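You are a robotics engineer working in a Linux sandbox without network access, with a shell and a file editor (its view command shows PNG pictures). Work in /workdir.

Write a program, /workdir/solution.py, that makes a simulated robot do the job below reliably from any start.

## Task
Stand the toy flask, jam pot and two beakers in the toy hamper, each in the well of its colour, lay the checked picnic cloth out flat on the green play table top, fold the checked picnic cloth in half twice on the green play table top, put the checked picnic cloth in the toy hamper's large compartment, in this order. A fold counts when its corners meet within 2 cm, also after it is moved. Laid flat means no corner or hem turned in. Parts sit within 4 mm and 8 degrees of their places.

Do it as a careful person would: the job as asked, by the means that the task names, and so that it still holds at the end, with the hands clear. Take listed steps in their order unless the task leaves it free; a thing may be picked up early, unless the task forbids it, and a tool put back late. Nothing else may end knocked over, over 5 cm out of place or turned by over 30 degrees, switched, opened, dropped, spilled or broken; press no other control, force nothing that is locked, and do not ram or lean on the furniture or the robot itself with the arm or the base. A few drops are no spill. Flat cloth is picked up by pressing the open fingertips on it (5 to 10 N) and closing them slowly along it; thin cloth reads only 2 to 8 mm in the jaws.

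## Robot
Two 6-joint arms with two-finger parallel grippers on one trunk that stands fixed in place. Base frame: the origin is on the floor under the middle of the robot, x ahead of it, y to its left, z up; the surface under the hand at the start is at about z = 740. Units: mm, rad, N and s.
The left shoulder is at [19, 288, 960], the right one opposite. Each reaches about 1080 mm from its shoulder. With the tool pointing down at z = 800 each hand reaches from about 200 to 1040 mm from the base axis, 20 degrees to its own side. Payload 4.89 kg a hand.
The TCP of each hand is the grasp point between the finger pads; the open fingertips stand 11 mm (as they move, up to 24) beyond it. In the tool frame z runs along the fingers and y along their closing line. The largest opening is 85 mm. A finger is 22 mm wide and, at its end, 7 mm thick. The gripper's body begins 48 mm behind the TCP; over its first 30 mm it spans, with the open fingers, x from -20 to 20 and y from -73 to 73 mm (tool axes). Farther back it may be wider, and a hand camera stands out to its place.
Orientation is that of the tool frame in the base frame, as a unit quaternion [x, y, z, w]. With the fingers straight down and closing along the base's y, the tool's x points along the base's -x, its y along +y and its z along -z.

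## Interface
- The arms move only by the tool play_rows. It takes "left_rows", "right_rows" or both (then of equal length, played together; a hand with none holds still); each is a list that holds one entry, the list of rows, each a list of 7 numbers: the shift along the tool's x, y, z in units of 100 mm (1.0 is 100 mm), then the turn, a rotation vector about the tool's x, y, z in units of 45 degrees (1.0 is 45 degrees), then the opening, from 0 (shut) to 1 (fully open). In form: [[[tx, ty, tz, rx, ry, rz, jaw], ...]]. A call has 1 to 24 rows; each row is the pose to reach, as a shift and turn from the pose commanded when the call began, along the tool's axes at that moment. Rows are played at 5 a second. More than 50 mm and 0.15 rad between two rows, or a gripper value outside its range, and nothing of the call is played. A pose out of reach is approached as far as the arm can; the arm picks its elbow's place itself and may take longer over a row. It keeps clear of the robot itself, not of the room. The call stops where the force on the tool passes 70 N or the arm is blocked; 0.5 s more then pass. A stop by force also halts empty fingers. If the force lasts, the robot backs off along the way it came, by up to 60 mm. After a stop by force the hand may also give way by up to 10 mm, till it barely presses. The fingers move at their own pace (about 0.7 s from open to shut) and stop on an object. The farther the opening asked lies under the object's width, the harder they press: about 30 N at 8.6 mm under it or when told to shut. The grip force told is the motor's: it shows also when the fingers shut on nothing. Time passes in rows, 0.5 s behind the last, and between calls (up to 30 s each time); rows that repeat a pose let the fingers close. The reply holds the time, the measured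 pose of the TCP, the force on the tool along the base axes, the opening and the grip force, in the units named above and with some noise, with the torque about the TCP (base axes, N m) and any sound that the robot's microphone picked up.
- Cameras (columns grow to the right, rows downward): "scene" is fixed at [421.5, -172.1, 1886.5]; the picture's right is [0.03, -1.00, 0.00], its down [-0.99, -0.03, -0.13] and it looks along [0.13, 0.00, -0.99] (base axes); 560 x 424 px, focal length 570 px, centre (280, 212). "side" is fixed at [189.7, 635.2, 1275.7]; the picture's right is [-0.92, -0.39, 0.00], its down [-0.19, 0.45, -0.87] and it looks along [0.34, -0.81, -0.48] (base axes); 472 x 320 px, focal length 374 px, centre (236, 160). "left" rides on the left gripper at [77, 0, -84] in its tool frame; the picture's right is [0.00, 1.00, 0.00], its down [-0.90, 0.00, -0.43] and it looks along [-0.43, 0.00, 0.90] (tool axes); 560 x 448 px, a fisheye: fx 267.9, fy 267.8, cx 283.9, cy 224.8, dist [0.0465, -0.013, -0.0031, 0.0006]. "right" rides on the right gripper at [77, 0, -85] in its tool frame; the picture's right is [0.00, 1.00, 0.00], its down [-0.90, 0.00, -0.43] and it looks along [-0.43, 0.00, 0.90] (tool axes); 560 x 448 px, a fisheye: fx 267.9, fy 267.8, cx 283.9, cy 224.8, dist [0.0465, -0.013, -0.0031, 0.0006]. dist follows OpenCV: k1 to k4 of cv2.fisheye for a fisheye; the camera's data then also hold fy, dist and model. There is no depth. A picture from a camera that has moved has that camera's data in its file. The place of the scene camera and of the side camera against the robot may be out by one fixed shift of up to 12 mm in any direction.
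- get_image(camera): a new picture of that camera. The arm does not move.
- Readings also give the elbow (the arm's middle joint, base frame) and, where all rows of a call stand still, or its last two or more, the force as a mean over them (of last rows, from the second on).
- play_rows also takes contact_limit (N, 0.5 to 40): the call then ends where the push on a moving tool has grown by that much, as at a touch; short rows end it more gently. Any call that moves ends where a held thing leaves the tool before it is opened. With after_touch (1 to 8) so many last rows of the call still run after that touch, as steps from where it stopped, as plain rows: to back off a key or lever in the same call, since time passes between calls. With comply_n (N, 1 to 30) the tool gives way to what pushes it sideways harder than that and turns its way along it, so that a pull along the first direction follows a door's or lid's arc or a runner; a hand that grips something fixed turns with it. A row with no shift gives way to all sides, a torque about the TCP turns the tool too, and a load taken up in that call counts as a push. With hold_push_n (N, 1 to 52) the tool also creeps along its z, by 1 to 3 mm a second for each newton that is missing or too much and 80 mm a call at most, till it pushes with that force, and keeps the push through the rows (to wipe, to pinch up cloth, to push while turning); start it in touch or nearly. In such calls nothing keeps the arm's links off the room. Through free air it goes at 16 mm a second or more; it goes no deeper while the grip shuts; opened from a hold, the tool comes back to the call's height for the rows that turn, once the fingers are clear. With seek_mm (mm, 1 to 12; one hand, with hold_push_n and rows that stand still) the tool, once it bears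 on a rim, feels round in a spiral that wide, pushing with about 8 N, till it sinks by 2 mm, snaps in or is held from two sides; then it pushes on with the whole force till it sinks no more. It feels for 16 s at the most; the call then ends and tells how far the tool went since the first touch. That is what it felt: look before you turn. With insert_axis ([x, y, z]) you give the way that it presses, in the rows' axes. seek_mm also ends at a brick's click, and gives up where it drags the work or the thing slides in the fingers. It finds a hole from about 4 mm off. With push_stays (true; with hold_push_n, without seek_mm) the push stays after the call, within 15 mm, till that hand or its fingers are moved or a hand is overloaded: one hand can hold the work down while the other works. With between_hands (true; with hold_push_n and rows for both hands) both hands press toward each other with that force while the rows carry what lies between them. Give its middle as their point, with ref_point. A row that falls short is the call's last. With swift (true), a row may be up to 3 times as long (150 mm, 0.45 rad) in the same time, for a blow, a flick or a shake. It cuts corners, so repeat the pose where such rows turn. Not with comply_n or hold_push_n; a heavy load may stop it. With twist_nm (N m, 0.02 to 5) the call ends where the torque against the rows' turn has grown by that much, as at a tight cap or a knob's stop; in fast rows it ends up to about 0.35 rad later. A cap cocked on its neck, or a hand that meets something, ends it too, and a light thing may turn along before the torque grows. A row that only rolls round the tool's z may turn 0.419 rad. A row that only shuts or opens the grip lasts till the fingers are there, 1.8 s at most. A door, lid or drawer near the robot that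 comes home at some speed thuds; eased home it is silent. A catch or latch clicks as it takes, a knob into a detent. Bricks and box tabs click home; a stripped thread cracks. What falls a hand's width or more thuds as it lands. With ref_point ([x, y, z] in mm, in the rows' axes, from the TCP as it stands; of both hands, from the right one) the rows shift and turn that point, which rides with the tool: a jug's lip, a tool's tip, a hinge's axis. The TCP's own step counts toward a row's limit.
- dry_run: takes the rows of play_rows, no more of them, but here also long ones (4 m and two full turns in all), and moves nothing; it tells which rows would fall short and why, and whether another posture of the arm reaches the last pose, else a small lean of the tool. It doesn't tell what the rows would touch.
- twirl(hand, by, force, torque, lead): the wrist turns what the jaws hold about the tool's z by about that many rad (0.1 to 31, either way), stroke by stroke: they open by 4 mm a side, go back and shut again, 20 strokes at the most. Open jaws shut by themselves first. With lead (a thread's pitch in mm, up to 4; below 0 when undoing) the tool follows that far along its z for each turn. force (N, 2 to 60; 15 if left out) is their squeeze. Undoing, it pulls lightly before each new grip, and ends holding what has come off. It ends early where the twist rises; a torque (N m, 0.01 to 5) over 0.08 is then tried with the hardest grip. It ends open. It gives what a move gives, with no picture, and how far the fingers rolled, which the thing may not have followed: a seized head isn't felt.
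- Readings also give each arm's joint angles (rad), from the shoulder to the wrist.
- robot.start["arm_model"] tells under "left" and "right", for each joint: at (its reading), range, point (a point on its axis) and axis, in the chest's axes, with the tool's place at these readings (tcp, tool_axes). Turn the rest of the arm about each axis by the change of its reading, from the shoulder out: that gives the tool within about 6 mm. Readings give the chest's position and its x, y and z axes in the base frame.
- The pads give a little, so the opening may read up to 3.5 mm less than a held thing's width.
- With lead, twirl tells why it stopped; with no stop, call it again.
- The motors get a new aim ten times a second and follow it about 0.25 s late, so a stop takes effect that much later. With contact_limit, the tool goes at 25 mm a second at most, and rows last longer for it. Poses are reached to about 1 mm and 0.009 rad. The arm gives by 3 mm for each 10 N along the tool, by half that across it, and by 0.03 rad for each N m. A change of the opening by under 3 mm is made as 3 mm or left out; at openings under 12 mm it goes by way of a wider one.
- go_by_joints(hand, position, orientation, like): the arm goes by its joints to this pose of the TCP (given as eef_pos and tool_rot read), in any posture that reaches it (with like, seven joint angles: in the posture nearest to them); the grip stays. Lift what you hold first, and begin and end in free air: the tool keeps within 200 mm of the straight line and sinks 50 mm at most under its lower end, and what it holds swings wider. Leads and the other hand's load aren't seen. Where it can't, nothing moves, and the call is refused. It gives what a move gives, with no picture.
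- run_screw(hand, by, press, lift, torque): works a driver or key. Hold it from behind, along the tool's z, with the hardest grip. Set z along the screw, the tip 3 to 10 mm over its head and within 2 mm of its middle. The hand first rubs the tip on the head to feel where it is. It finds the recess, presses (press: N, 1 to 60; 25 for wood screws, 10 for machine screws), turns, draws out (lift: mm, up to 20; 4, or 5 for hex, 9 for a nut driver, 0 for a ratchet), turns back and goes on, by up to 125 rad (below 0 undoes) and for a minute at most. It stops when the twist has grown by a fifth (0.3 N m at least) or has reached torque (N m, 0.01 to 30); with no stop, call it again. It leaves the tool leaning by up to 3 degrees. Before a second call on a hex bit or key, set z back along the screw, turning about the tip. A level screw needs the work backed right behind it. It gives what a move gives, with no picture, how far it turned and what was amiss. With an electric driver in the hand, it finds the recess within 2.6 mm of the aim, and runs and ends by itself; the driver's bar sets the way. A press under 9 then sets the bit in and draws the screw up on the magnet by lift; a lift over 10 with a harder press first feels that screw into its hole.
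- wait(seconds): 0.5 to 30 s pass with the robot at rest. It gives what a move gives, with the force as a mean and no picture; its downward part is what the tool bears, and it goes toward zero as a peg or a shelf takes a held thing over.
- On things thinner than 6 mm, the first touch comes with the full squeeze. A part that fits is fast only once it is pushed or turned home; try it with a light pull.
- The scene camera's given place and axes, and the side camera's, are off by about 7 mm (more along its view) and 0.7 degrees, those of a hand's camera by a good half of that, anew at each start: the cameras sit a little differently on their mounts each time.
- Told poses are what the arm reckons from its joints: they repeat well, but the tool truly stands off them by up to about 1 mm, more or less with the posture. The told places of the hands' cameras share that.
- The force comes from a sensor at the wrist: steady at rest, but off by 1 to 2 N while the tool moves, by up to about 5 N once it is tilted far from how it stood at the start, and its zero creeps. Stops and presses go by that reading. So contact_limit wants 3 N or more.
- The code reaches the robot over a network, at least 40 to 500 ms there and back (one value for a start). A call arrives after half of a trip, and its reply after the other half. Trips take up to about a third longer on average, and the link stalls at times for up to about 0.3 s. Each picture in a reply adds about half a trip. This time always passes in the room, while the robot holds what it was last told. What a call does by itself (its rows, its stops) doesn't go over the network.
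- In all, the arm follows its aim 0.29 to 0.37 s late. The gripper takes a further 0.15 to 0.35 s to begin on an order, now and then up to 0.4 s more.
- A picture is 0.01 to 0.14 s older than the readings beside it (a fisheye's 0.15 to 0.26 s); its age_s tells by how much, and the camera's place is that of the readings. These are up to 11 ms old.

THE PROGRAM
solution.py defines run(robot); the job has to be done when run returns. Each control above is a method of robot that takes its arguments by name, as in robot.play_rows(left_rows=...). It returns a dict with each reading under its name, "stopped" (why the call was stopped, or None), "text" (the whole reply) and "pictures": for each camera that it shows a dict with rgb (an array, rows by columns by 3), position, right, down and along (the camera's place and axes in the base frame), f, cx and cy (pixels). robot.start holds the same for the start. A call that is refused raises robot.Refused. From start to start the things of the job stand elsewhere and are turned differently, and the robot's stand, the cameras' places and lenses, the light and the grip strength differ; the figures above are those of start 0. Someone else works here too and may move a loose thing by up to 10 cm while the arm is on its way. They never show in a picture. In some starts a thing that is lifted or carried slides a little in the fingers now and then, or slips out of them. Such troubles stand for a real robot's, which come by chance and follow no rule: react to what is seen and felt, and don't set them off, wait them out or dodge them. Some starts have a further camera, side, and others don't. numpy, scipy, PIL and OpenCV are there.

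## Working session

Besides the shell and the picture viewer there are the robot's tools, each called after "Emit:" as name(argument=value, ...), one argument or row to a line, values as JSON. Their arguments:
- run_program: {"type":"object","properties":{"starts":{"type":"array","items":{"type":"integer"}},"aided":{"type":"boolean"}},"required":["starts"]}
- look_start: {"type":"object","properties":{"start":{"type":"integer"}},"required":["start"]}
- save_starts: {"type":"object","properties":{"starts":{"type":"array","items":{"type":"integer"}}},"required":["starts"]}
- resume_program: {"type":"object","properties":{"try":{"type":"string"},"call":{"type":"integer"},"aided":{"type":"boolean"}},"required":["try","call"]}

Start 0 reads:
time_s: 0.0
left_eef_pos: [615.8, 104.7, 1036.9]
left_tool_rot: [0.0, 1.0, 0.0, 0.0]
left_contact_force: [0.0, 0.0, 0.0]
left_moment: [0.0, 0.0, 0.0]
left_width: 85.1
left_grasp_force: 0.0
left_joint angles: [0.304, 0.339, 0.0, 1.443, 1.782, 1.571, 0.305]
left_elbow: [193.1, 370.9, 1361.0]
right_eef_pos: [512.9, -345.7, 1066.6]
right_tool_rot: [0.0, 1.0, 0.001, 0.0]
right_contact_force: [0.0, 0.0, 0.0]
right_moment: [0.0, 0.0, 0.0]
right_width: 85.1
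right_grasp_force: 0.2
right_joint angles: [-0.134, -0.108, 0.0, 1.869, 1.759, 1.569, -0.134]
right_elbow: [14.9, -406.9, 1383.0]
chest position: [-0.1, 0.1, 960.1]
chest axes: [[1.0, 0.0, 0.0], [0.0, 1.0, 0.0], [0.0, 0.0, 1.0]]
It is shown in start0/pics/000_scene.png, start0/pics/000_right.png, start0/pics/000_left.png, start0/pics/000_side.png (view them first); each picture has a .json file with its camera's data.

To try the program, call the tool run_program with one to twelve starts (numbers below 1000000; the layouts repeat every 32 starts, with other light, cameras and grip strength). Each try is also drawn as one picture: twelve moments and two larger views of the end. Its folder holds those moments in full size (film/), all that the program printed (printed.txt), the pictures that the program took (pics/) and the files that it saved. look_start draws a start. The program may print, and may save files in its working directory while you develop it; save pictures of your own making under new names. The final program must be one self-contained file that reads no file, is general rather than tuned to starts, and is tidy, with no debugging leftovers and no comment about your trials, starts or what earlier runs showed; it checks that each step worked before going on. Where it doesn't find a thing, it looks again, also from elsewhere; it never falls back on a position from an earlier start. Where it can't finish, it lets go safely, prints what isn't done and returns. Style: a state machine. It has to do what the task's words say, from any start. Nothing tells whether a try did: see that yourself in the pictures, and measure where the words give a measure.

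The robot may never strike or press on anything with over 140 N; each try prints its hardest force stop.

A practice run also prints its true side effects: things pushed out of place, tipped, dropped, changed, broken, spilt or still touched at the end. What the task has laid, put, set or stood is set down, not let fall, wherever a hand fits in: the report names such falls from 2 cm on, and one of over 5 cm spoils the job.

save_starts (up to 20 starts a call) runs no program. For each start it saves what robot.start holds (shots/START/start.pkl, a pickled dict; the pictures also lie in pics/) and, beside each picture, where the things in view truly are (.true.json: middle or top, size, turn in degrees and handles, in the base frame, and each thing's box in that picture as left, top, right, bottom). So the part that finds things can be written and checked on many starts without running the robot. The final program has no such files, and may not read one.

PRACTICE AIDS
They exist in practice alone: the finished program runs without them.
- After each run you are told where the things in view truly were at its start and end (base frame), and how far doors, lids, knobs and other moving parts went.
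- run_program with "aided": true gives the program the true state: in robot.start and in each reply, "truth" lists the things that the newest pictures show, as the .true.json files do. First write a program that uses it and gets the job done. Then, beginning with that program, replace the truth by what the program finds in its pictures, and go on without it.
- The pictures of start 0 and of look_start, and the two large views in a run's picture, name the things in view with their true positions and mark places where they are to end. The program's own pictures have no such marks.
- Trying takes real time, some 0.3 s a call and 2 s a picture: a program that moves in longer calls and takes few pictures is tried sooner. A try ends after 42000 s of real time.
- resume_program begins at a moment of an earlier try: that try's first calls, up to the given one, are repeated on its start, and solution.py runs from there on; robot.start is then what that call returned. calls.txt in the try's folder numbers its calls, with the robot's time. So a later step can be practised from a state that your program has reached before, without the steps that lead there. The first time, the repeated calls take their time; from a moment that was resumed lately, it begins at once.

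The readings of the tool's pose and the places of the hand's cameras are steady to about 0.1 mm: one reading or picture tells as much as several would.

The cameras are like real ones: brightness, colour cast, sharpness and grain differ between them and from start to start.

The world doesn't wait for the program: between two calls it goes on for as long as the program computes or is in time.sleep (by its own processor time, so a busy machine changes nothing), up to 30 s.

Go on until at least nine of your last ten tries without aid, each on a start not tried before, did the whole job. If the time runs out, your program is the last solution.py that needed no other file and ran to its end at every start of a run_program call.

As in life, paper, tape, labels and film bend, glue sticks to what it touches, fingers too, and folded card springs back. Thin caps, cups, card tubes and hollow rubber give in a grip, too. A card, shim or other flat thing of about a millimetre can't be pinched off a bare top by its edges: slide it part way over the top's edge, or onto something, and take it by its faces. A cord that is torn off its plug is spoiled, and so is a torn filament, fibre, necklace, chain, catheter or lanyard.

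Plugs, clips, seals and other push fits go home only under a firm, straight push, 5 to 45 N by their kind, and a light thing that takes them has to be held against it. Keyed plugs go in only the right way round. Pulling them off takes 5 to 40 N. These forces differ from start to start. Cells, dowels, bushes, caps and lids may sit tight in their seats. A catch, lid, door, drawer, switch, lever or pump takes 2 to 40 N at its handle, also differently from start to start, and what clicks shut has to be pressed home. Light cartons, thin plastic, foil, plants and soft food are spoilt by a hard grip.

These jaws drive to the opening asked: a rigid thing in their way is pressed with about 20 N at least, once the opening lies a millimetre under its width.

```bash
cd /workdir; ls -laR . | head -60; cat start0/pics/*.json; nproc; free -g
```

```text
.:
total 16
drwxr-xr-x  4 agent agent 4096 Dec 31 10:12 .
drwxr-xr-x 22 root  root  4096 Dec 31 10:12 ..
drwxr-xr-x  2 agent agent 4096 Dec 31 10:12 pics
drwxr-xr-x  3 agent agent 4096 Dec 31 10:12 start0

./pics:
total 8
drwxr-xr-x 2 agent agent 4096 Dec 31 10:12 .
drwxr-xr-x 4 agent agent 4096 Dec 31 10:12 ..

./start0:
total 12
drwxr-xr-x 3 agent agent 4096 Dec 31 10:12 .
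drwxr-xr-x 4 agent agent 4096 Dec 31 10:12 ..
drwxr-xr-x 2 agent agent 4096 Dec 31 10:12 pics

./start0/pics:
total 1296
drwxr-xr-x 2 agent agent   4096 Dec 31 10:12 .
drwxr-xr-x 3 agent agent   4096 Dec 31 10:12 ..
-rw-r--r-- 1 agent agent    271 Jan  1  1970 000_left.json
-rw-r--r-- 1 agent agent 362198 Jan  1  1970 000_left.png
-rw-r--r-- 1 agent agent    270 Jan  1  1970 000_right.json
-rw-r--r-- 1 agent agent 348737 Jan  1  1970 000_right.png
-rw-r--r-- 1 agent agent    195 Jan  1  1970 000_scene.json
-rw-r--r-- 1 agent agent 344409 Jan  1  1970 000_scene.png
-rw-r--r-- 1 agent agent    196 Jan  1  1970 000_side.json
-rw-r--r-- 1 agent agent 237284 Jan  1  1970 000_side.png
{"position": [538.5, 105.7, 1121.9], "right": [-0.0006, 1.0, -0.0005], "down": [0.9031, 0.0007, 0.4294], "along": [0.4294, -0.0002, -0.9031], "f": 267.9, "cx": 283.9, "cy": 224.8, "fy": 267.8, "dist": [0.0465, -0.013, -0.0031, 0.0006], "model": "fisheye", "age_s": 0.199}{"position": [435.8, -346.5, 1150.8], "right": [0.0003, 1.0, 0.0019], "down": [0.9033, -0.0011, 0.4289], "along": [0.4289, 0.0016, -0.9033], "f": 267.9, "cx": 283.9, "cy": 224.8, "fy": 267.8, "dist": [0.0465, -0.013, -0.0031, 0.0006], "model": "fisheye", "age_s": 0.198}{"position": [421.5, -172.1, 1886.5], "right": [0.0333, -0.9994, 0.0], "down": [-0.9914, -0.033, -0.1268], "along": [0.1268, 0.0042, -0.9919], "f": 569.9, "cx": 280.0, "cy": 212.0, "age_s": 0.05}{"position": [189.7, 635.2, 1275.7], "right": [-0.922, -0.3872, 0.0], "down": [-0.1876, 0.4466, -0.8748], "along": [0.3388, -0.8066, -0.4844], "f": 373.9, "cx": 236.0, "cy": 160.0, "age_s": 0.048}2
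               total        used        free      shared  buff/cache   available
Mem:               3           0           3           0           0           3
Swap:              0           0           0
```

View /workdir/start0/pics/000_scene.png

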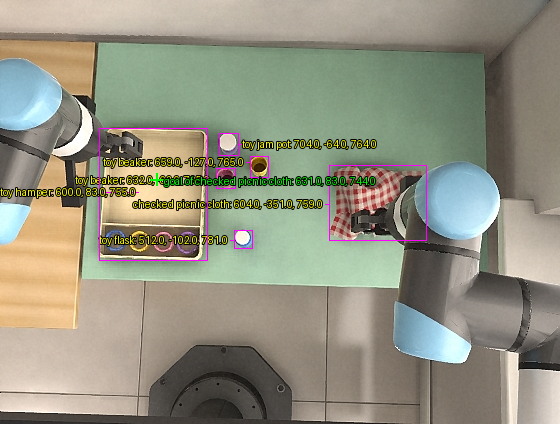

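View /workdir/start0/pics/000_right.png

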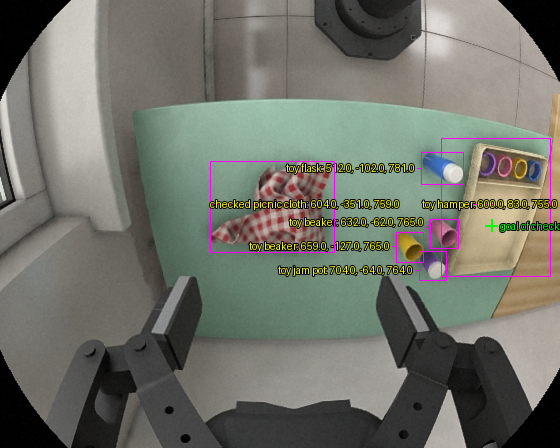

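View /workdir/start0/pics/000_left.png

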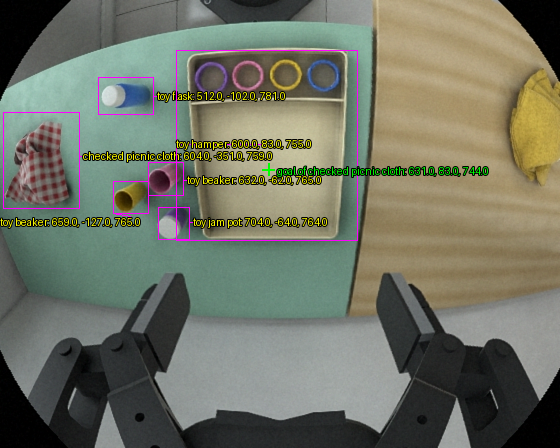

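View /workdir/start0/pics/000_side.png

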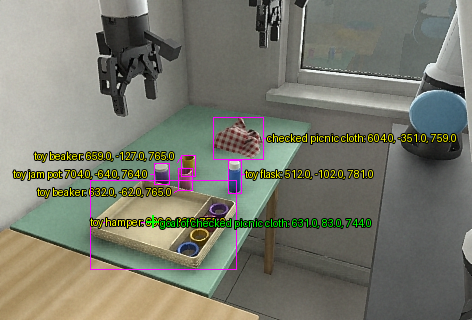

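Emit:
save_starts(
  starts=[0,1,2,3,4,5,6,7,8,9,10,11,12,13,14,15,16,17,18,19],
)

```text
shots/0: start.pkl, pics/000_scene.true.json, pics/000_right.true.json, pics/000_left.true.json, pics/000_side.true.json
shots/1: start.pkl, pics/000_scene.true.json, pics/000_right.true.json, pics/000_left.true.json, pics/000_side.true.json
shots/2: start.pkl, pics/000_scene.true.json, pics/000_right.true.json, pics/000_left.true.json, pics/000_side.true.json
shots/3: start.pkl, pics/000_scene.true.json, pics/000_right.true.json, pics/000_left.true.json, pics/000_side.true.json
shots/4: start.pkl, pics/000_scene.true.json, pics/000_right.true.json, pics/000_left.true.json, pics/000_side.true.json
shots/5: start.pkl, pics/000_scene.true.json, pics/000_right.true.json, pics/000_left.true.json, pics/000_side.true.json
shots/6: start.pkl, pics/000_scene.true.json, pics/000_right.true.json, pics/000_left.true.json, pics/000_side.true.json
shots/7: start.pkl, pics/000_scene.true.json, pics/000_right.true.json, pics/000_left.true.json, pics/000_side.true.json
shots/8: start.pkl, pics/000_scene.true.json, pics/000_right.true.json, pics/000_left.true.json, pics/000_side.true.json
shots/9: start.pkl, pics/000_scene.true.json, pics/000_right.true.json, pics/000_left.true.json, pics/000_side.true.json
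shots/10: start.pkl, pics/000_scene.true.json, pics/000_right.true.json, pics/000_left.true.json, pics/000_side.true.json
shots/11: start.pkl, pics/000_scene.true.json, pics/000_right.true.json, pics/000_left.true.json, pics/000_side.true.json
shots/12: start.pkl, pics/000_scene.true.json, pics/000_right.true.json, pics/000_left.true.json, pics/000_side.true.json
shots/13: start.pkl, pics/000_scene.true.json, pics/000_right.true.json, pics/000_left.true.json, pics/000_side.true.json
shots/14: start.pkl, pics/000_scene.true.json, pics/000_right.true.json, pics/000_left.true.json, pics/000_side.true.json
shots/15: start.pkl, pics/000_scene.true.json, pics/000_right.true.json, pics/000_left.true.json, pics/000_side.true.json
shots/16: start.pkl, pics/000_scene.true.json, pics/000_right.true.json, pics/000_left.true.json, pics/000_side.true.json
shots/17: start.pkl, pics/000_scene.true.json, pics/000_right.true.json, pics/000_left.true.json, pics/000_side.true.json
shots/18: start.pkl, pics/000_scene.true.json, pics/000_right.true.json, pics/000_left.true.json, pics/000_side.true.json
shots/19: start.pkl, pics/000_scene.true.json, pics/000_right.true.json, pics/000_left.true.json, pics/000_side.true.json
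```

```bash
cd /workdir; ls shots/0 shots/0/pics; cat shots/0/pics/000_scene.true.json; echo; cat shots/0/pics/000_left.true.json; python3 -c "
import pickle
d=pickle.load(open('shots/0/start.pkl','rb'))
for k,v in d.items():
    if k!='pictures': print(k,repr(v))
for k,v in d['pictures'].items():
    print(k,{a:(b if a!='rgb' else b.shape) for a,b in v.items()})
"; python3 -c "import cv2,scipy,numpy,sys;print(cv2.__version__,scipy.__version__,numpy.__version__,sys.version)"; pip list 2>/dev/null
```

```text
shots/0:
pics
start.pkl

shots/0/pics:
000_left.json
000_left.png
000_left.true.json
000_right.json
000_right.png
000_right.true.json
000_scene.json
000_scene.png
000_scene.true.json
000_side.json
000_side.png
000_side.true.json
{"time_s": 0.0, "things": [{"name": "toy flask", "centre": [512.0, -102.0, 781.0], "size": [32.0, 32.0, 82.0], "yaw": -81.0, "tilt": 0, "foot_top_z": [740.0, 822.0], "box": [234, 230, 252, 248]}, {"name": "toy beaker", "centre": [659.0, -127.0, 765.0], "size": [35.0, 34.0, 50.0], "yaw": -69.0, "tilt": 0, "foot_top_z": [740.0, 790.0], "box": [250, 156, 268, 177]}, {"name": "toy beaker", "centre": [632.0, -62.0, 765.0], "size": [35.0, 34.0, 50.0], "yaw": 62.0, "tilt": 0, "foot_top_z": [740.0, 790.0], "box": [216, 168, 235, 188]}, {"name": "toy jam pot", "centre": [704.0, -64.0, 764.0], "size": [34.0, 34.0, 48.0], "yaw": 19.0, "tilt": 0, "foot_top_z": [740.0, 788.0], "box": [219, 133, 238, 155]}, {"name": "checked picnic cloth", "centre": [604.0, -351.0, 759.0], "corners": [[539.0, -383.0, 755.0], [663.0, -477.0, 743.0], [655.0, -279.0, 751.0], [530.0, -272.0, 741.0]], "top_z": 799.0, "own_corners": [[525.0, -363.0, 743.0], [530.0, -272.0, 741.0], [571.0, -286.0, 742.0], [663.0, -477.0, 743.0]], "lies_open": 0.23, "box": [329, 165, 426, 240]},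 {"name": "green play table top", "top": [675.0, -185.0, 740.0], "size": [810.0, 490.0], "yaw": 90.0}, {"name": "toy hamper's large compartment", "top": [631.0, 83.0, 744.0], "size": [192.0, 188.0], "yaw": 90.0}, {"name": "toy hamper", "centre": [600.0, 83.0, 755.0], "size": [200.0, 260.0, 30.0], "yaw": -90.0, "tilt": 0, "foot_top_z": [740.0, 770.0], "box": [99, 128, 207, 260]}]}
{"time_s": 0.0, "things": [{"name": "toy flask", "centre": [512.0, -102.0, 781.0], "size": [32.0, 32.0, 82.0], "yaw": -81.0, "tilt": 0, "foot_top_z": [740.0, 822.0], "box": [98, 77, 153, 114]}, {"name": "toy beaker", "centre": [659.0, -127.0, 765.0], "size": [35.0, 34.0, 50.0], "yaw": -69.0, "tilt": 0, "foot_top_z": [740.0, 790.0], "box": [113, 181, 148, 213]}, {"name": "toy beaker", "centre": [632.0, -62.0, 765.0], "size": [35.0, 34.0, 50.0], "yaw": 62.0, "tilt": 0, "foot_top_z": [740.0, 790.0], "box": [148, 162, 183, 195]}, {"name": "toy jam pot", "centre": [704.0, -64.0, 764.0], "size": [34.0, 34.0, 48.0], "yaw": 19.0, "tilt": 0, "foot_top_z": [740.0, 788.0], "box": [158, 207, 189, 239]}, {"name": "checked picnic cloth", "centre": [604.0, -351.0, 759.0], "corners": [[539.0, -383.0, 755.0], [663.0, -477.0, 743.0], [655.0, -279.0, 751.0], [530.0, -272.0, 741.0]], "top_z": 799.0, "own_corners": [[525.0, -363.0, 743.0], [530.0, -272.0, 741.0], [571.0, -286.0, 742.0], [663.0, -477.0, 743.0]], "lies_open": 0.23, "box": [3, 112, 79, 208]}, {"name": "green play table top", "top": [675.0, -185.0, 740.0], "size": [810.0, 490.0], "yaw": 90.0}, {"name": "toy hamper's large compartment", "top": [631.0, 83.0, 744.0], "size": [192.0, 188.0], "yaw": 90.0}, {"name": "toy hamper", "centre": [600.0, 83.0, 755.0], "size": [200.0, 260.0, 30.0], "yaw": -90.0, "tilt": 0, "foot_top_z": [740.0, 770.0], "box": [176, 50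, 357, 240]}]}stopped None
text 'time_s: 0.0\nleft_eef_pos: [615.8, 104.7, 1036.9]\nleft_tool_rot: [0.0, 1.0, 0.0, 0.0]\nleft_contact_force: [0.0, 0.0, 0.0]\nleft_moment: [0.0, 0.0, 0.0]\nleft_width: 85.1\nleft_grasp_force: 0.0\nleft_joint angles: [0.304, 0.339, 0.0, 1.443, 1.782, 1.571, 0.305]\nleft_elbow: [193.1, 370.9, 1361.0]\nright_eef_pos: [512.9, -345.7, 1066.6]\nright_tool_rot: [0.0, 1.0, 0.001, 0.0]\nright_contact_force: [0.0, 0.0, 0.0]\nright_moment: [0.0, 0.0, 0.0]\nright_width: 85.1\nright_grasp_force: 0.2\nright_joint angles: [-0.134, -0.108, 0.0, 1.869, 1.759, 1.569, -0.134]\nright_elbow: [14.9, -406.9, 1383.0]\nchest position: [-0.1, 0.1, 960.1]\nchest axes: [[1.0, 0.0, 0.0], [0.0, 1.0, 0.0], [0.0, 0.0, 1.0]]'
time_s 0.0
left_eef_pos [615.8, 104.7, 1036.9]
left_tool_rot [0.0, 1.0, 0.0, 0.0]
left_contact_force [0.0, 0.0, 0.0]
left_moment [0.0, 0.0, 0.0]
left_width 85.1
left_grasp_force 0.0
left_joint angles [0.304, 0.339, 0.0, 1.443, 1.782, 1.571, 0.305]
left_elbow [193.1, 370.9, 1361.0]
right_eef_pos [512.9, -345.7, 1066.6]
right_tool_rot [0.0, 1.0, 0.001, 0.0]
right_contact_force [0.0, 0.0, 0.0]
right_moment [0.0, 0.0, 0.0]
right_width 85.1
right_grasp_force 0.2
right_joint angles [-0.134, -0.108, 0.0, 1.869, 1.759, 1.569, -0.134]
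right_elbow [14.9, -406.9, 1383.0]
chest position [-0.1, 0.1, 960.1]
chest axes [[1.0, 0.0, 0.0], [0.0, 1.0, 0.0], [0.0, 0.0, 1.0]]
arm_model {'left': {'at': [0.30439, 0.33859, 0.0, 1.44304, 1.78216, 1.5701, 0.30491], 'range': [[-2.96706, 2.96706], [-1.65806, 1.95477], [0.0, 0.0], [0.03491, 2.86234], [-1.15192, 4.76475], [-2.96706, 2.96706], [-3.05433, 3.05433]], 'point': [[60.0, 420.0, 0.0], [18.6, 288.3, 0.0], [18.6, 288.3, 0.0], [192.6, 371.0, 400.9], [558.3, 256.1, 318.8], [520.2, 135.0, 318.8], [615.6, 104.9, 218.9]], 'axis': [[0.0, 0.0, -1.0], [0.2997, 0.954, 0.0], [0.0, 0.0, 0.0], [0.2997, 0.954, 0.0], [-0.2997, -0.954, 0.0], [0.954, -0.2997, 0.0005], [-0.0003, 0.0007, 1.0]], 'slides': [False, False, False, False, False, False, False], 'tcp': [615.7, 104.8, 76.9], 'tool_axes': [[-1.0, -0.0005, -0.0003], [-0.0005, 1.0, -0.0007], [0.0003, -0.0007, -1.0]]}, 'right': {'at': [-0.13439, -0.10838, 0.0, 1.86837, 1.75964, 1.56992, -0.13422], 'range': [[-2.96706, 2.96706], [-1.65806, 1.95477], [0.0, 0.0], [0.03491, 2.86234], [-1.15192, 4.76475], [-2.96706, 2.96706], [-3.05433, 3.05433]], 'point': [[60.0, -420.0, 0.0], [78.5, -283.2, 0.0], [78.5, -283.2, 0.0], [15.4, -406.9, 422.5], [396.9, -458.5, 348.7], [414.0, -332.6, 348.7], [513.0, -345.9, 248.7]], 'axis': [[0.0, 0.0, 1.0], [0.134, 0.991, 0.0], [0.0, 0.0, 0.0], [0.134, 0.991, 0.0], [-0.134, -0.991, 0.0], [-0.991, 0.134, 0.0004], [-0.0003, 0.001, -1.0]], 'slides': [False, False, False, False, False, False, False], 'tcp': [513.0, -345.8, 106.6], 'tool_axes': [[-1.0, 0.0002, 0.0003], [0.0002, 1.0, 0.001], [-0.0003, 0.001, -1.0]]}}
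scene {'position': array([ 421.5, -172.1, 1886.5]), 'right': array([ 0.0333, -0.9994,  0.    ]), 'down': array([-0.9914, -0.033 , -0.1268]), 'along': array([ 0.1268,  0.0042, -0.9919]), 'f': 569.9, 'cx': 280.0, 'cy': 212.0, 'age_s': 0.05, 'rgb': (424, 560, 3)}
right {'position': array([ 435.8, -346.5, 1150.8]), 'right': array([3.0e-04, 1.0e+00, 1.9e-03]), 'down': array([ 0.9033, -0.0011,  0.4289]), 'along': array([ 0.4289,  0.0016, -0.9033]), 'f': 267.9, 'cx': 283.9, 'cy': 224.8, 'fy': 267.8, 'dist': array([ 0.0465, -0.013 , -0.0031,  0.0006]), 'model': 'fisheye', 'age_s': 0.198, 'rgb': (448, 560, 3)}
left {'position': array([ 538.5,  105.7, 1121.9]), 'right': array([-6.e-04,  1.e+00, -5.e-04]), 'down': array([9.031e-01, 7.000e-04, 4.294e-01]), 'along': array([ 4.294e-01, -2.000e-04, -9.031e-01]), 'f': 267.9, 'cx': 283.9, 'cy': 224.8, 'fy': 267.8, 'dist': array([ 0.0465, -0.013 , -0.0031,  0.0006]), 'model': 'fisheye', 'age_s': 0.199, 'rgb': (448, 560, 3)}
side {'position': array([ 189.7,  635.2, 1275.7]), 'right': array([-0.922 , -0.3872,  0.    ]), 'down': array([-0.1876,  0.4466, -0.8748]), 'along': array([ 0.3388, -0.8066, -0.4844]), 'f': 373.9, 'cx': 236.0, 'cy': 160.0, 'age_s': 0.048, 'rgb': (320, 472, 3)}
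4.12.0 1.16.1 2.3.5 3.13.15 (main, Aug  5 2026, 12:25:43) [GCC 15.3.0]
```

```bash
cd /workdir; mkdir -p dev; cat > dev/mont.py <<'E'
import pickle,cv2,numpy as np,json
def load(s): return pickle.load(open(f'/workdir/shots/{s}/start.pkl','rb'))
def mont(ims,nc,path,scale=1):
    h=max(i.shape[0] for i in ims);w=max(i.shape[1] for i in ims)
    nr=(len(ims)+nc-1)//nc
    o=np.zeros((nr*h,nc*w,3),np.uint8)
    for k,i in enumerate(ims):
        if i.ndim==2:i=np.dstack([i]*3)
        o[k//nc*h:k//nc*h+i.shape[0],k%nc*w:k%nc*w+i.shape[1]]=i
    if scale!=1:o=cv2.resize(o,None,fx=scale,fy=scale,interpolation=cv2.INTER_AREA if scale<1 else cv2.INTER_CUBIC)
    cv2.imwrite(path,o[...,::-1])
if __name__=='__main__':
    for b in (0,1):
        mont([load(s)['pictures']['scene']['rgb'] for s in range(b*10,b*10+9)],3,f'/workdir/dev/sc{b}.png')
    for s in range(20):
        d=load(s)
        print('==',s,d['left_eef_pos'],d['right_eef_pos'],d['chest position'],list(d['pictures']),d['pictures']['scene']['position'],d['pictures']['scene']['f'],d['pictures']['left']['f'])
        for t in json.load(open(f'/workdir/shots/{s}/pics/000_scene.true.json'))['things']:
            t.pop('box',None);t.pop('corners',None);print('  ',*t.values())
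E
python3 dev/mont.py
```

```text
== 0 [615.8, 104.7, 1036.9] [512.9, -345.7, 1066.6] [-0.1, 0.1, 960.1] ['scene', 'right', 'left', 'side'] [ 421.5 -172.1 1886.5] 569.9 267.9
   toy flask [512.0, -102.0, 781.0] [32.0, 32.0, 82.0] -81.0 0 [740.0, 822.0]
   toy beaker [659.0, -127.0, 765.0] [35.0, 34.0, 50.0] -69.0 0 [740.0, 790.0]
   toy beaker [632.0, -62.0, 765.0] [35.0, 34.0, 50.0] 62.0 0 [740.0, 790.0]
   toy jam pot [704.0, -64.0, 764.0] [34.0, 34.0, 48.0] 19.0 0 [740.0, 788.0]
   checked picnic cloth [604.0, -351.0, 759.0] 799.0 [[525.0, -363.0, 743.0], [530.0, -272.0, 741.0], [571.0, -286.0, 742.0], [663.0, -477.0, 743.0]] 0.23
   green play table top [675.0, -185.0, 740.0] [810.0, 490.0] 90.0
   toy hamper's large compartment [631.0, 83.0, 744.0] [192.0, 188.0] 90.0
   toy hamper [600.0, 83.0, 755.0] [200.0, 260.0, 30.0] -90.0 0 [740.0, 770.0]
== 1 [552.7, 93.4, 1059.4] [495.3, -435.5, 1073.2] [-0.2, 0.0, 960.0] ['scene', 'right', 'left', 'side'] [ 862.  -200.5 1878.8] 520.7 267.9
   toy flask [726.0, -188.0, 781.0] [32.0, 32.0, 82.0] -13.0 0 [740.0, 822.0]
   toy beaker [792.0, -191.0, 765.0] [35.0, 34.0, 50.0] -81.0 0 [740.0, 790.0]
   toy beaker [918.0, -211.0, 765.0] [35.0, 34.0, 50.0] 153.0 0 [740.0, 790.0]
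   toy jam pot [839.0, -129.0, 764.0] [34.0, 34.0, 48.0] 139.0 0 [740.0, 788.0]
   checked picnic cloth [797.0, -394.0, 759.0] 802.0 [[714.0, -389.0, 741.0], [720.0, -306.0, 741.0], [773.0, -361.0, 777.0], [864.0, -497.0, 741.0]] 0.26
   green play table top [825.0, -235.0, 740.0] [810.0, 490.0] 90.0
   toy hamper's large compartment [781.0, 33.0, 744.0] [192.0, 188.0] 90.0
   toy hamper [750.0, 33.0, 755.0] [200.0, 260.0, 30.0] -90.0 0 [740.0, 770.0]
== 2 [552.2, 95.4, 1012.0] [653.6, -446.0, 1048.1] [-0.1, -0.0, 960.0] ['scene', 'right', 'left', 'side'] [ 305.3  -51.6 1886.1] 459.9 267.9
   toy flask [683.0, -126.0, 781.0] [32.0, 32.0, 82.0] 132.0 0 [740.0, 822.0]
   toy beaker [592.0, -89.0, 765.0] [35.0, 34.0, 50.0] 163.0 0 [740.0, 790.0]
   toy beaker [381.0, -66.0, 765.0] [35.0, 34.0, 50.0] 7.0 0 [740.0, 790.0]
   toy jam pot [479.0, -95.0, 764.0] [34.0, 34.0, 48.0] 16.0 0 [740.0, 788.0]
   checked picnic cloth [496.0, -244.0, 761.0] 796.0 [[431.0, -256.0, 741.0], [406.0, -186.0, 741.0], [459.0, -204.0, 774.0], [534.0, -340.0, 741.0]] 0.2
   green play table top [575.0, -185.0, 740.0] [810.0, 490.0] 90.0
   toy hamper's large compartment [531.0, 83.0, 744.0] [192.0, 188.0] 90.0
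   toy hamper [500.0, 83.0, 755.0] [200.0, 260.0, 30.0] -90.0 0 [740.0, 770.0]
== 3 [644.0, 60.4, 997.3] [523.2, -449.8, 1055.6] [-0.1, 0.1, 960.2] ['scene', 'right', 'left', 'side'] [ 508.3 -202.2 1885.8] 542.2 267.9
   toy flask [626.0, -174.0, 781.0] [32.0, 32.0, 82.0] 164.0 0 [740.0, 822.0]
   toy beaker [710.0, -153.0, 765.0] [35.0, 34.0, 50.0] -79.0 0 [740.0, 790.0]
   toy beaker [575.0, -113.0, 765.0] [35.0, 34.0, 50.0] -176.0 0 [740.0, 790.0]
   toy jam pot [821.0, -181.0, 764.0] [34.0, 34.0, 48.0] 168.0 0 [740.0, 788.0]
   checked picnic cloth [565.0, -357.0, 761.0] 804.0 [[498.0, -358.0, 741.0], [512.0, -273.0, 741.0], [529.0, -314.0, 751.0], [642.0, -467.0, 759.0]] 0.22
   green play table top [725.0, -235.0, 740.0] [810.0, 490.0] 90.0
   toy hamper's large compartment [681.0, 33.0, 744.0] [192.0, 188.0] 90.0
   toy hamper [650.0, 33.0, 755.0] [200.0, 260.0, 30.0] -90.0 0 [740.0, 770.0]
== 4 [553.5, 86.7, 1064.2] [618.5, -436.6, 1037.1] [0.2, 0.0, 960.1] ['scene', 'right', 'left', 'side'] [ 875.  -214.6 1916.1] 384.8 267.9
   toy flask [645.0, -123.0, 781.0] [32.0, 32.0, 82.0] 75.0 0 [740.0, 822.0]
   toy beaker [862.0, -76.0, 765.0] [35.0, 34.0, 50.0] -175.0 0 [740.0, 790.0]
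   toy beaker [986.0, -96.0, 765.0] [35.0, 34.0, 50.0] 81.0 0 [740.0, 790.0]
   toy jam pot [737.0, -74.0, 764.0] [34.0, 34.0, 48.0] 153.0 0 [740.0, 788.0]
   checked picnic cloth [786.0, -278.0, 763.0] 816.0 [[710.0, -275.0, 741.0], [727.0, -185.0, 741.0], [747.0, -226.0, 749.0], [875.0, -387.0, 748.0]] 0.23
   green play table top [875.0, -185.0, 740.0] [810.0, 490.0] 90.0
   toy hamper's large compartment [831.0, 83.0, 744.0] [192.0, 188.0] 90.0
   toy hamper [800.0, 83.0, 755.0] [200.0, 260.0, 30.0] -90.0 0 [740.0, 770.0]
== 5 [551.1, 100.7, 1061.7] [466.6, -371.0, 1039.3] [-0.2, -0.0, 960.0] ['scene', 'right', 'left', 'side'] [ 426.2 -348.4 1869.7] 493.8 267.9
   toy flask [610.0, -220.0, 781.0] [32.0, 32.0, 82.0] 97.0 0 [740.0, 822.0]
   toy beaker [679.0, -183.0, 765.0] [35.0, 34.0, 50.0] -143.0 0 [740.0, 790.0]
   toy beaker [774.0, -210.0, 765.0] [35.0, 34.0, 50.0] -156.0 0 [740.0, 790.0]
   toy jam pot [841.0, -168.0, 764.0] [34.0, 34.0, 48.0] -29.0 0 [740.0, 788.0]
   checked picnic cloth [818.0, -364.0, 762.0] 803.0 [[751.0, -401.0, 741.0], [728.0, -313.0, 741.0], [784.0, -341.0, 744.0], [866.0, -443.0, 741.0]] 0.21
   green play table top [825.0, -285.0, 740.0] [810.0, 490.0] 90.0
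   toy hamper's large compartment [782.0, -17.0, 744.0] [192.0, 188.0] 90.0
   toy hamper [750.0, -17.0, 755.0] [200.0, 260.0, 30.0] -90.0 0 [740.0, 770.0]
== 6 [589.5, 134.2, 1072.3] [503.8, -359.5, 995.5] [-0.0, 0.1, 960.1] ['scene', 'right', 'left', 'side'] [ 958.9   -9.1 1836.4] 582.5 267.9
   toy flask [820.0, -155.0, 781.0] [32.0, 32.0, 82.0] 129.0 0 [740.0, 822.0]
   toy beaker [710.0, -192.0, 765.0] [35.0, 34.0, 50.0] 161.0 0 [740.0, 790.0]
   toy beaker [889.0, -161.0, 765.0] [35.0, 34.0, 50.0] 38.0 0 [740.0, 790.0]
   toy jam pot [727.0, -131.0, 764.0] [34.0, 34.0, 48.0] 174.0 0 [740.0, 788.0]
   checked picnic cloth [730.0, -411.0, 761.0] 799.0 [[656.0, -384.0, 741.0], [704.0, -308.0, 741.0], [729.0, -362.0, 741.0], [784.0, -532.0, 741.0]] 0.23
   green play table top [825.0, -235.0, 740.0] [810.0, 490.0] 90.0
   toy hamper's large compartment [781.0, 33.0, 744.0] [192.0, 188.0] 90.0
   toy hamper [750.0, 33.0, 755.0] [200.0, 260.0, 30.0] -90.0 0 [740.0, 770.0]
== 7 [591.3, 122.0, 1015.5] [640.9, -348.9, 1019.3] [-0.1, -0.1, 960.0] ['scene', 'right', 'left', 'side'] [ 409.5 -170.  1813.6] 582.5 267.9
   toy flask [733.0, -87.0, 781.0] [32.0, 32.0, 82.0] 170.0 0 [740.0, 822.0]
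   toy beaker [1015.0, -57.0, 765.0] [35.0, 34.0, 50.0] 51.0 0 [740.0, 790.0]
   toy beaker [904.0, -64.0, 765.0] [35.0, 34.0, 50.0] 87.0 0 [740.0, 790.0]
   toy jam pot [811.0, -121.0, 764.0] [34.0, 34.0, 48.0] 3.0 0 [740.0, 788.0]
   checked picnic cloth [820.0, -376.0, 761.0] 797.0 [[743.0, -365.0, 741.0], [747.0, -280.0, 741.0], [802.0, -326.0, 769.0], [867.0, -483.0, 741.0]] 0.21
   green play table top [875.0, -185.0, 740.0] [810.0, 490.0] 90.0
   toy hamper's large compartment [831.0, 83.0, 744.0] [192.0, 188.0] 90.0
   toy hamper [800.0, 83.0, 755.0] [200.0, 260.0, 30.0] -90.0 0 [740.0, 770.0]
== 8 [626.2, 133.7, 1011.7] [521.1, -481.2, 1017.0] [0.1, 0.0, 960.0] ['scene', 'right', 'left', 'side'] [ 316.5 -203.  1847.7] 582.5 267.9
   toy flask [542.0, -133.0, 781.0] [32.0, 32.0, 82.0] 133.0 0 [740.0, 822.0]
   toy beaker [696.0, -130.0, 765.0] [35.0, 34.0, 50.0] -95.0 0 [740.0, 790.0]
   toy beaker [792.0, -92.0, 765.0] [35.0, 34.0, 50.0] -42.0 0 [740.0, 790.0]
   toy jam pot [466.0, -136.0, 764.0] [34.0, 34.0, 48.0] -172.0 0 [740.0, 788.0]
   checked picnic cloth [669.0, -260.0, 764.0] 823.0 [[584.0, -264.0, 741.0], [601.0, -171.0, 741.0], [624.0, -217.0, 782.0], [763.0, -369.0, 743.0]] 0.22
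   green play table top [675.0, -185.0, 740.0] [810.0, 490.0] 90.0
   toy hamper's large compartment [631.0, 83.0, 744.0] [192.0, 188.0] 90.0
   toy hamper [600.0, 83.0, 755.0] [200.0, 260.0, 30.0] -90.0 0 [740.0, 770.0]
== 9 [551.3, 99.4, 1039.4] [607.0, -440.4, 989.7] [-0.0, -0.0, 960.1] ['scene', 'right', 'left', 'side'] [ 793.   310.4 2136.6] 582.5 267.9
   toy flask [670.0, -88.0, 781.0] [32.0, 32.0, 82.0] -102.0 0 [740.0, 822.0]
   toy beaker [586.0, -127.0, 765.0] [35.0, 34.0, 50.0] -43.0 0 [740.0, 790.0]
   toy beaker [732.0, -94.0, 765.0] [35.0, 34.0, 50.0] -129.0 0 [740.0, 790.0]
   toy jam pot [867.0, -138.0, 764.0] [34.0, 34.0, 48.0] 53.0 0 [740.0, 788.0]
   checked picnic cloth [725.0, -345.0, 762.0] 798.0 [[641.0, -361.0, 741.0], [627.0, -273.0, 741.0], [698.0, -295.0, 741.0], [808.0, -406.0, 741.0]] 0.25
   green play table top [775.0, -185.0, 740.0] [810.0, 490.0] 90.0
   toy hamper's large compartment [731.0, 83.0, 744.0] [192.0, 188.0] 90.0
   toy hamper [700.0, 83.0, 755.0] [200.0, 260.0, 30.0] -90.0 0 [740.0, 770.0]
== 10 [547.2, 122.1, 1023.8] [616.6, -405.9, 1085.6] [-0.0, 0.3, 959.9] ['scene', 'right', 'left', 'side'] [ 698.7 -187.  1904.3] 534.2 267.9
   toy flask [479.0, -129.0, 781.0] [32.0, 32.0, 82.0] -72.0 0 [740.0, 822.0]
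   toy beaker [543.0, -78.0, 765.0] [35.0, 34.0, 50.0] -31.0 0 [740.0, 790.0]
   toy beaker [727.0, -165.0, 765.0] [35.0, 34.0, 50.0] -70.0 0 [740.0, 790.0]
   toy jam pot [664.0, -66.0, 764.0] [34.0, 34.0, 48.0] 123.0 0 [740.0, 788.0]
   checked picnic cloth [554.0, -325.0, 758.0] 795.0 [[493.0, -358.0, 741.0], [471.0, -271.0, 741.0], [522.0, -300.0, 750.0], [606.0, -428.0, 741.0]] 0.22
   green play table top [675.0, -185.0, 740.0] [810.0, 490.0] 90.0
   toy hamper's large compartment [631.0, 83.0, 744.0] [192.0, 188.0] 90.0
   toy hamper [600.0, 83.0, 755.0] [200.0, 260.0, 30.0] -90.0 0 [740.0, 770.0]
== 11 [551.6, 98.8, 1071.7] [577.9, -367.8, 1092.1] [0.0, -0.0, 960.1] ['scene', 'right', 'left', 'side'] [ 854.2 -213.9 1902.6] 554.8 267.9
   toy flask [632.0, -155.0, 781.0] [32.0, 32.0, 82.0] -144.0 0 [740.0, 822.0]
   toy beaker [881.0, -129.0, 765.0] [35.0, 34.0, 50.0] -85.0 0 [740.0, 790.0]
   toy beaker [718.0, -128.0, 765.0] [35.0, 34.0, 50.0] 165.0 0 [740.0, 790.0]
   toy jam pot [817.0, -110.0, 764.0] [34.0, 34.0, 48.0] 1.0 0 [740.0, 788.0]
   checked picnic cloth [807.0, -374.0, 758.0] 792.0 [[722.0, -391.0, 741.0], [724.0, -297.0, 741.0], [780.0, -345.0, 744.0], [939.0, -458.0, 741.0]] 0.26
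   green play table top [825.0, -235.0, 740.0] [810.0, 490.0] 90.0
   toy hamper's large compartment [781.0, 33.0, 744.0] [192.0, 188.0] 90.0
   toy hamper [750.0, 33.0, 755.0] [200.0, 260.0, 30.0] -90.0 0 [740.0, 770.0]
== 12 [556.9, 60.5, 1053.8] [465.4, -462.6, 990.4] [-0.1, -0.0, 959.9] ['scene', 'right', 'left', 'side'] [ 705.9 -396.1 1909.3] 342.7 267.9
   toy flask [558.0, -242.0, 781.0] [32.0, 32.0, 82.0] 27.0 0 [740.0, 822.0]
   toy beaker [898.0, -214.0, 765.0] [35.0, 34.0, 50.0] 152.0 0 [740.0, 790.0]
   toy beaker [836.0, -203.0, 765.0] [35.0, 34.0, 50.0] -69.0 0 [740.0, 790.0]
   toy jam pot [698.0, -206.0, 764.0] [34.0, 34.0, 48.0] -159.0 0 [740.0, 788.0]
   checked picnic cloth [706.0, -433.0, 760.0] 798.0 [[630.0, -442.0, 741.0], [640.0, -353.0, 741.0], [670.0, -359.0, 742.0], [726.0, -537.0, 741.0]] 0.23
   green play table top [775.0, -285.0, 740.0] [810.0, 490.0] 90.0
   toy hamper's large compartment [732.0, -17.0, 744.0] [192.0, 188.0] 90.0
   toy hamper [700.0, -17.0, 755.0] [200.0, 260.0, 30.0] -90.0 0 [740.0, 770.0]
== 13 [557.9, 53.4, 1041.2] [513.6, -437.6, 1072.4] [0.1, 0.1, 960.1] ['scene', 'right', 'left', 'side'] [ 681.4 -270.  1878.6] 383.5 267.9
   toy flask [576.0, -135.0, 781.0] [32.0, 32.0, 82.0] 146.0 0 [740.0, 822.0]
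   toy beaker [612.0, -68.0, 765.0] [35.0, 34.0, 50.0] -116.0 0 [740.0, 790.0]
   toy beaker [809.0, -51.0, 765.0] [35.0, 34.0, 50.0] -81.0 0 [740.0, 790.0]
   toy jam pot [680.0, -76.0, 764.0] [34.0, 34.0, 48.0] 76.0 0 [740.0, 788.0]
   checked picnic cloth [658.0, -323.0, 761.0] 808.0 [[590.0, -344.0, 741.0], [587.0, -255.0, 741.0], [625.0, -281.0, 742.0], [689.0, -424.0, 741.0]] 0.21
   green play table top [675.0, -185.0, 740.0] [810.0, 490.0] 90.0
   toy hamper's large compartment [631.0, 83.0, 744.0] [192.0, 188.0] 90.0
   toy hamper [600.0, 83.0, 755.0] [200.0, 260.0, 30.0] -90.0 0 [740.0, 770.0]
== 14 [466.8, -82.6, 995.2] [454.6, -589.6, 1027.3] [-0.1, 0.1, 960.1] ['scene', 'right', 'left', 'side'] [ 847.2 -314.1 1866. ] 508.6 267.9
   toy flask [778.0, -351.0, 781.0] [32.0, 32.0, 82.0] -124.0 0 [740.0, 822.0]
   toy beaker [708.0, -382.0, 765.0] [35.0, 34.0, 50.0] 151.0 0 [740.0, 790.0]
   toy beaker [571.0, -341.0, 765.0] [35.0, 34.0, 50.0] -112.0 0 [740.0, 790.0]
   toy jam pot [662.0, -319.0, 764.0] [34.0, 34.0, 48.0] -85.0 0 [740.0, 788.0]
   checked picnic cloth [654.0, -569.0, 761.0] 799.0 [[583.0, -607.0, 741.0], [551.0, -518.0, 741.0], [624.0, -523.0, 744.0], [755.0, -648.0, 743.0]] 0.27
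   green play table top [725.0, -435.0, 740.0] [810.0, 490.0] 90.0
   toy hamper's large compartment [682.0, -167.0, 744.0] [192.0, 188.0] 90.0
   toy hamper [650.0, -167.0, 755.0] [200.0, 260.0, 30.0] -90.0 0 [740.0, 770.0]
== 15 [546.2, 123.5, 1066.6] [522.0, -395.6, 1004.7] [0.1, -0.0, 960.0] ['scene', 'right', 'left', 'side'] [ 949.9 -154.7 1892. ] 479.4 267.9
   toy flask [779.0, -178.0, 781.0] [32.0, 32.0, 82.0] 133.0 0 [740.0, 822.0]
   toy beaker [973.0, -121.0, 765.0] [35.0, 34.0, 50.0] 107.0 0 [740.0, 790.0]
   toy beaker [943.0, -181.0, 765.0] [35.0, 34.0, 50.0] -150.0 0 [740.0, 790.0]
   toy jam pot [870.0, -194.0, 764.0] [34.0, 34.0, 48.0] -39.0 0 [740.0, 788.0]
   checked picnic cloth [833.0, -321.0, 759.0] 805.0 [[747.0, -332.0, 741.0], [777.0, -232.0, 741.0], [808.0, -249.0, 763.0], [948.0, -388.0, 743.0]] 0.3
   green play table top [925.0, -235.0, 740.0] [810.0, 490.0] 90.0
   toy hamper's large compartment [881.0, 33.0, 744.0] [192.0, 188.0] 90.0
   toy hamper [850.0, 33.0, 755.0] [200.0, 260.0, 30.0] -90.0 0 [740.0, 770.0]
== 16 [551.6, 98.2, 1030.7] [628.6, -401.3, 1040.7] [-0.1, 0.1, 960.0] ['scene', 'right', 'left', 'side'] [ 864.9   12.  1840.7] 572.3 267.9
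   toy flask [713.0, -103.0, 781.0] [32.0, 32.0, 82.0] -72.0 0 [740.0, 822.0]
   toy beaker [567.0, -72.0, 765.0] [35.0, 34.0, 50.0] 79.0 0 [740.0, 790.0]
   toy beaker [788.0, -72.0, 765.0] [35.0, 34.0, 50.0] 84.0 0 [740.0, 790.0]
   toy jam pot [626.0, -75.0, 764.0] [34.0, 34.0, 48.0] 60.0 0 [740.0, 788.0]
   checked picnic cloth [577.0, -288.0, 760.0] 810.0 [[510.0, -315.0, 741.0], [488.0, -227.0, 741.0], [527.0, -230.0, 741.0], [663.0, -340.0, 741.0]] 0.21
   green play table top [725.0, -185.0, 740.0] [810.0, 490.0] 90.0
   toy hamper's large compartment [681.0, 83.0, 744.0] [192.0, 188.0] 90.0
   toy hamper [650.0, 83.0, 755.0] [200.0, 260.0, 30.0] -90.0 0 [740.0, 770.0]
== 17 [556.0, 67.9, 1084.2] [610.4, -365.2, 1045.3] [0.0, 0.0, 960.1] ['scene', 'right', 'left', 'side'] [ 660.  -383.2 1880.1] 508.2 267.9
   toy flask [893.0, -161.0, 781.0] [32.0, 32.0, 82.0] 123.0 0 [740.0, 822.0]
   toy beaker [553.0, -128.0, 765.0] [35.0, 34.0, 50.0] -50.0 0 [740.0, 790.0]
   toy beaker [616.0, -81.0, 765.0] [35.0, 34.0, 50.0] -13.0 0 [740.0, 790.0]
   toy jam pot [694.0, -79.0, 764.0] [34.0, 34.0, 48.0] -37.0 0 [740.0, 788.0]
   checked picnic cloth [657.0, -248.0, 758.0] 801.0 [[582.0, -268.0, 741.0], [584.0, -177.0, 741.0], [626.0, -190.0, 743.0], [692.0, -345.0, 741.0]] 0.22
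   green play table top [775.0, -185.0, 740.0] [810.0, 490.0] 90.0
   toy hamper's large compartment [731.0, 83.0, 744.0] [192.0, 188.0] 90.0
   toy hamper [700.0, 83.0, 755.0] [200.0, 260.0, 30.0] -90.0 0 [740.0, 770.0]
== 18 [630.4, 167.3, 1034.3] [531.7, -361.5, 1052.2] [0.1, -0.1, 959.9] ['scene', 'right', 'left', 'side'] [ 755.  -232.6 1869.7] 361.2 267.9
   toy flask [619.0, -87.0, 781.0] [32.0, 32.0, 82.0] -47.0 0 [740.0, 822.0]
   toy beaker [499.0, -112.0, 765.0] [35.0, 34.0, 50.0] 159.0 0 [740.0, 790.0]
   toy beaker [717.0, -128.0, 765.0] [35.0, 34.0, 50.0] 77.0 0 [740.0, 790.0]
   toy jam pot [683.0, -67.0, 764.0] [34.0, 34.0, 48.0] -64.0 0 [740.0, 788.0]
   checked picnic cloth [559.0, -325.0, 759.0] 798.0 [[483.0, -365.0, 742.0], [459.0, -271.0, 741.0], [493.0, -283.0, 742.0], [683.0, -393.0, 745.0]] 0.24
   green play table top [675.0, -185.0, 740.0] [810.0, 490.0] 90.0
   toy hamper's large compartment [631.0, 83.0, 744.0] [192.0, 188.0] 90.0
   toy hamper [600.0, 83.0, 755.0] [200.0, 260.0, 30.0] -90.0 0 [740.0, 770.0]
== 19 [552.7, 91.0, 1044.8] [578.4, -356.8, 986.3] [0.1, -0.1, 960.1] ['scene', 'right', 'left', 'side'] [ 671.1 -331.5 1866.2] 363.0 267.9
   toy flask [603.0, -118.0, 781.0] [32.0, 32.0, 82.0] -15.0 0 [740.0, 822.0]
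   toy beaker [531.0, -63.0, 765.0] [35.0, 34.0, 50.0] 80.0 0 [740.0, 790.0]
   toy beaker [816.0, -54.0, 765.0] [35.0, 34.0, 50.0] 59.0 0 [740.0, 790.0]
   toy jam pot [475.0, -126.0, 764.0] [34.0, 34.0, 48.0] -61.0 0 [740.0, 788.0]
   checked picnic cloth [593.0, -274.0, 763.0] 816.0 [[509.0, -271.0, 741.0], [526.0, -186.0, 741.0], [553.0, -246.0, 785.0], [686.0, -385.0, 741.0]] 0.25
   green play table top [675.0, -185.0, 740.0] [810.0, 490.0] 90.0
   toy hamper's large compartment [631.0, 83.0, 744.0] [192.0, 188.0] 90.0
   toy hamper [600.0, 83.0, 755.0] [200.0, 260.0, 30.0] -90.0 0 [740.0, 770.0]
```

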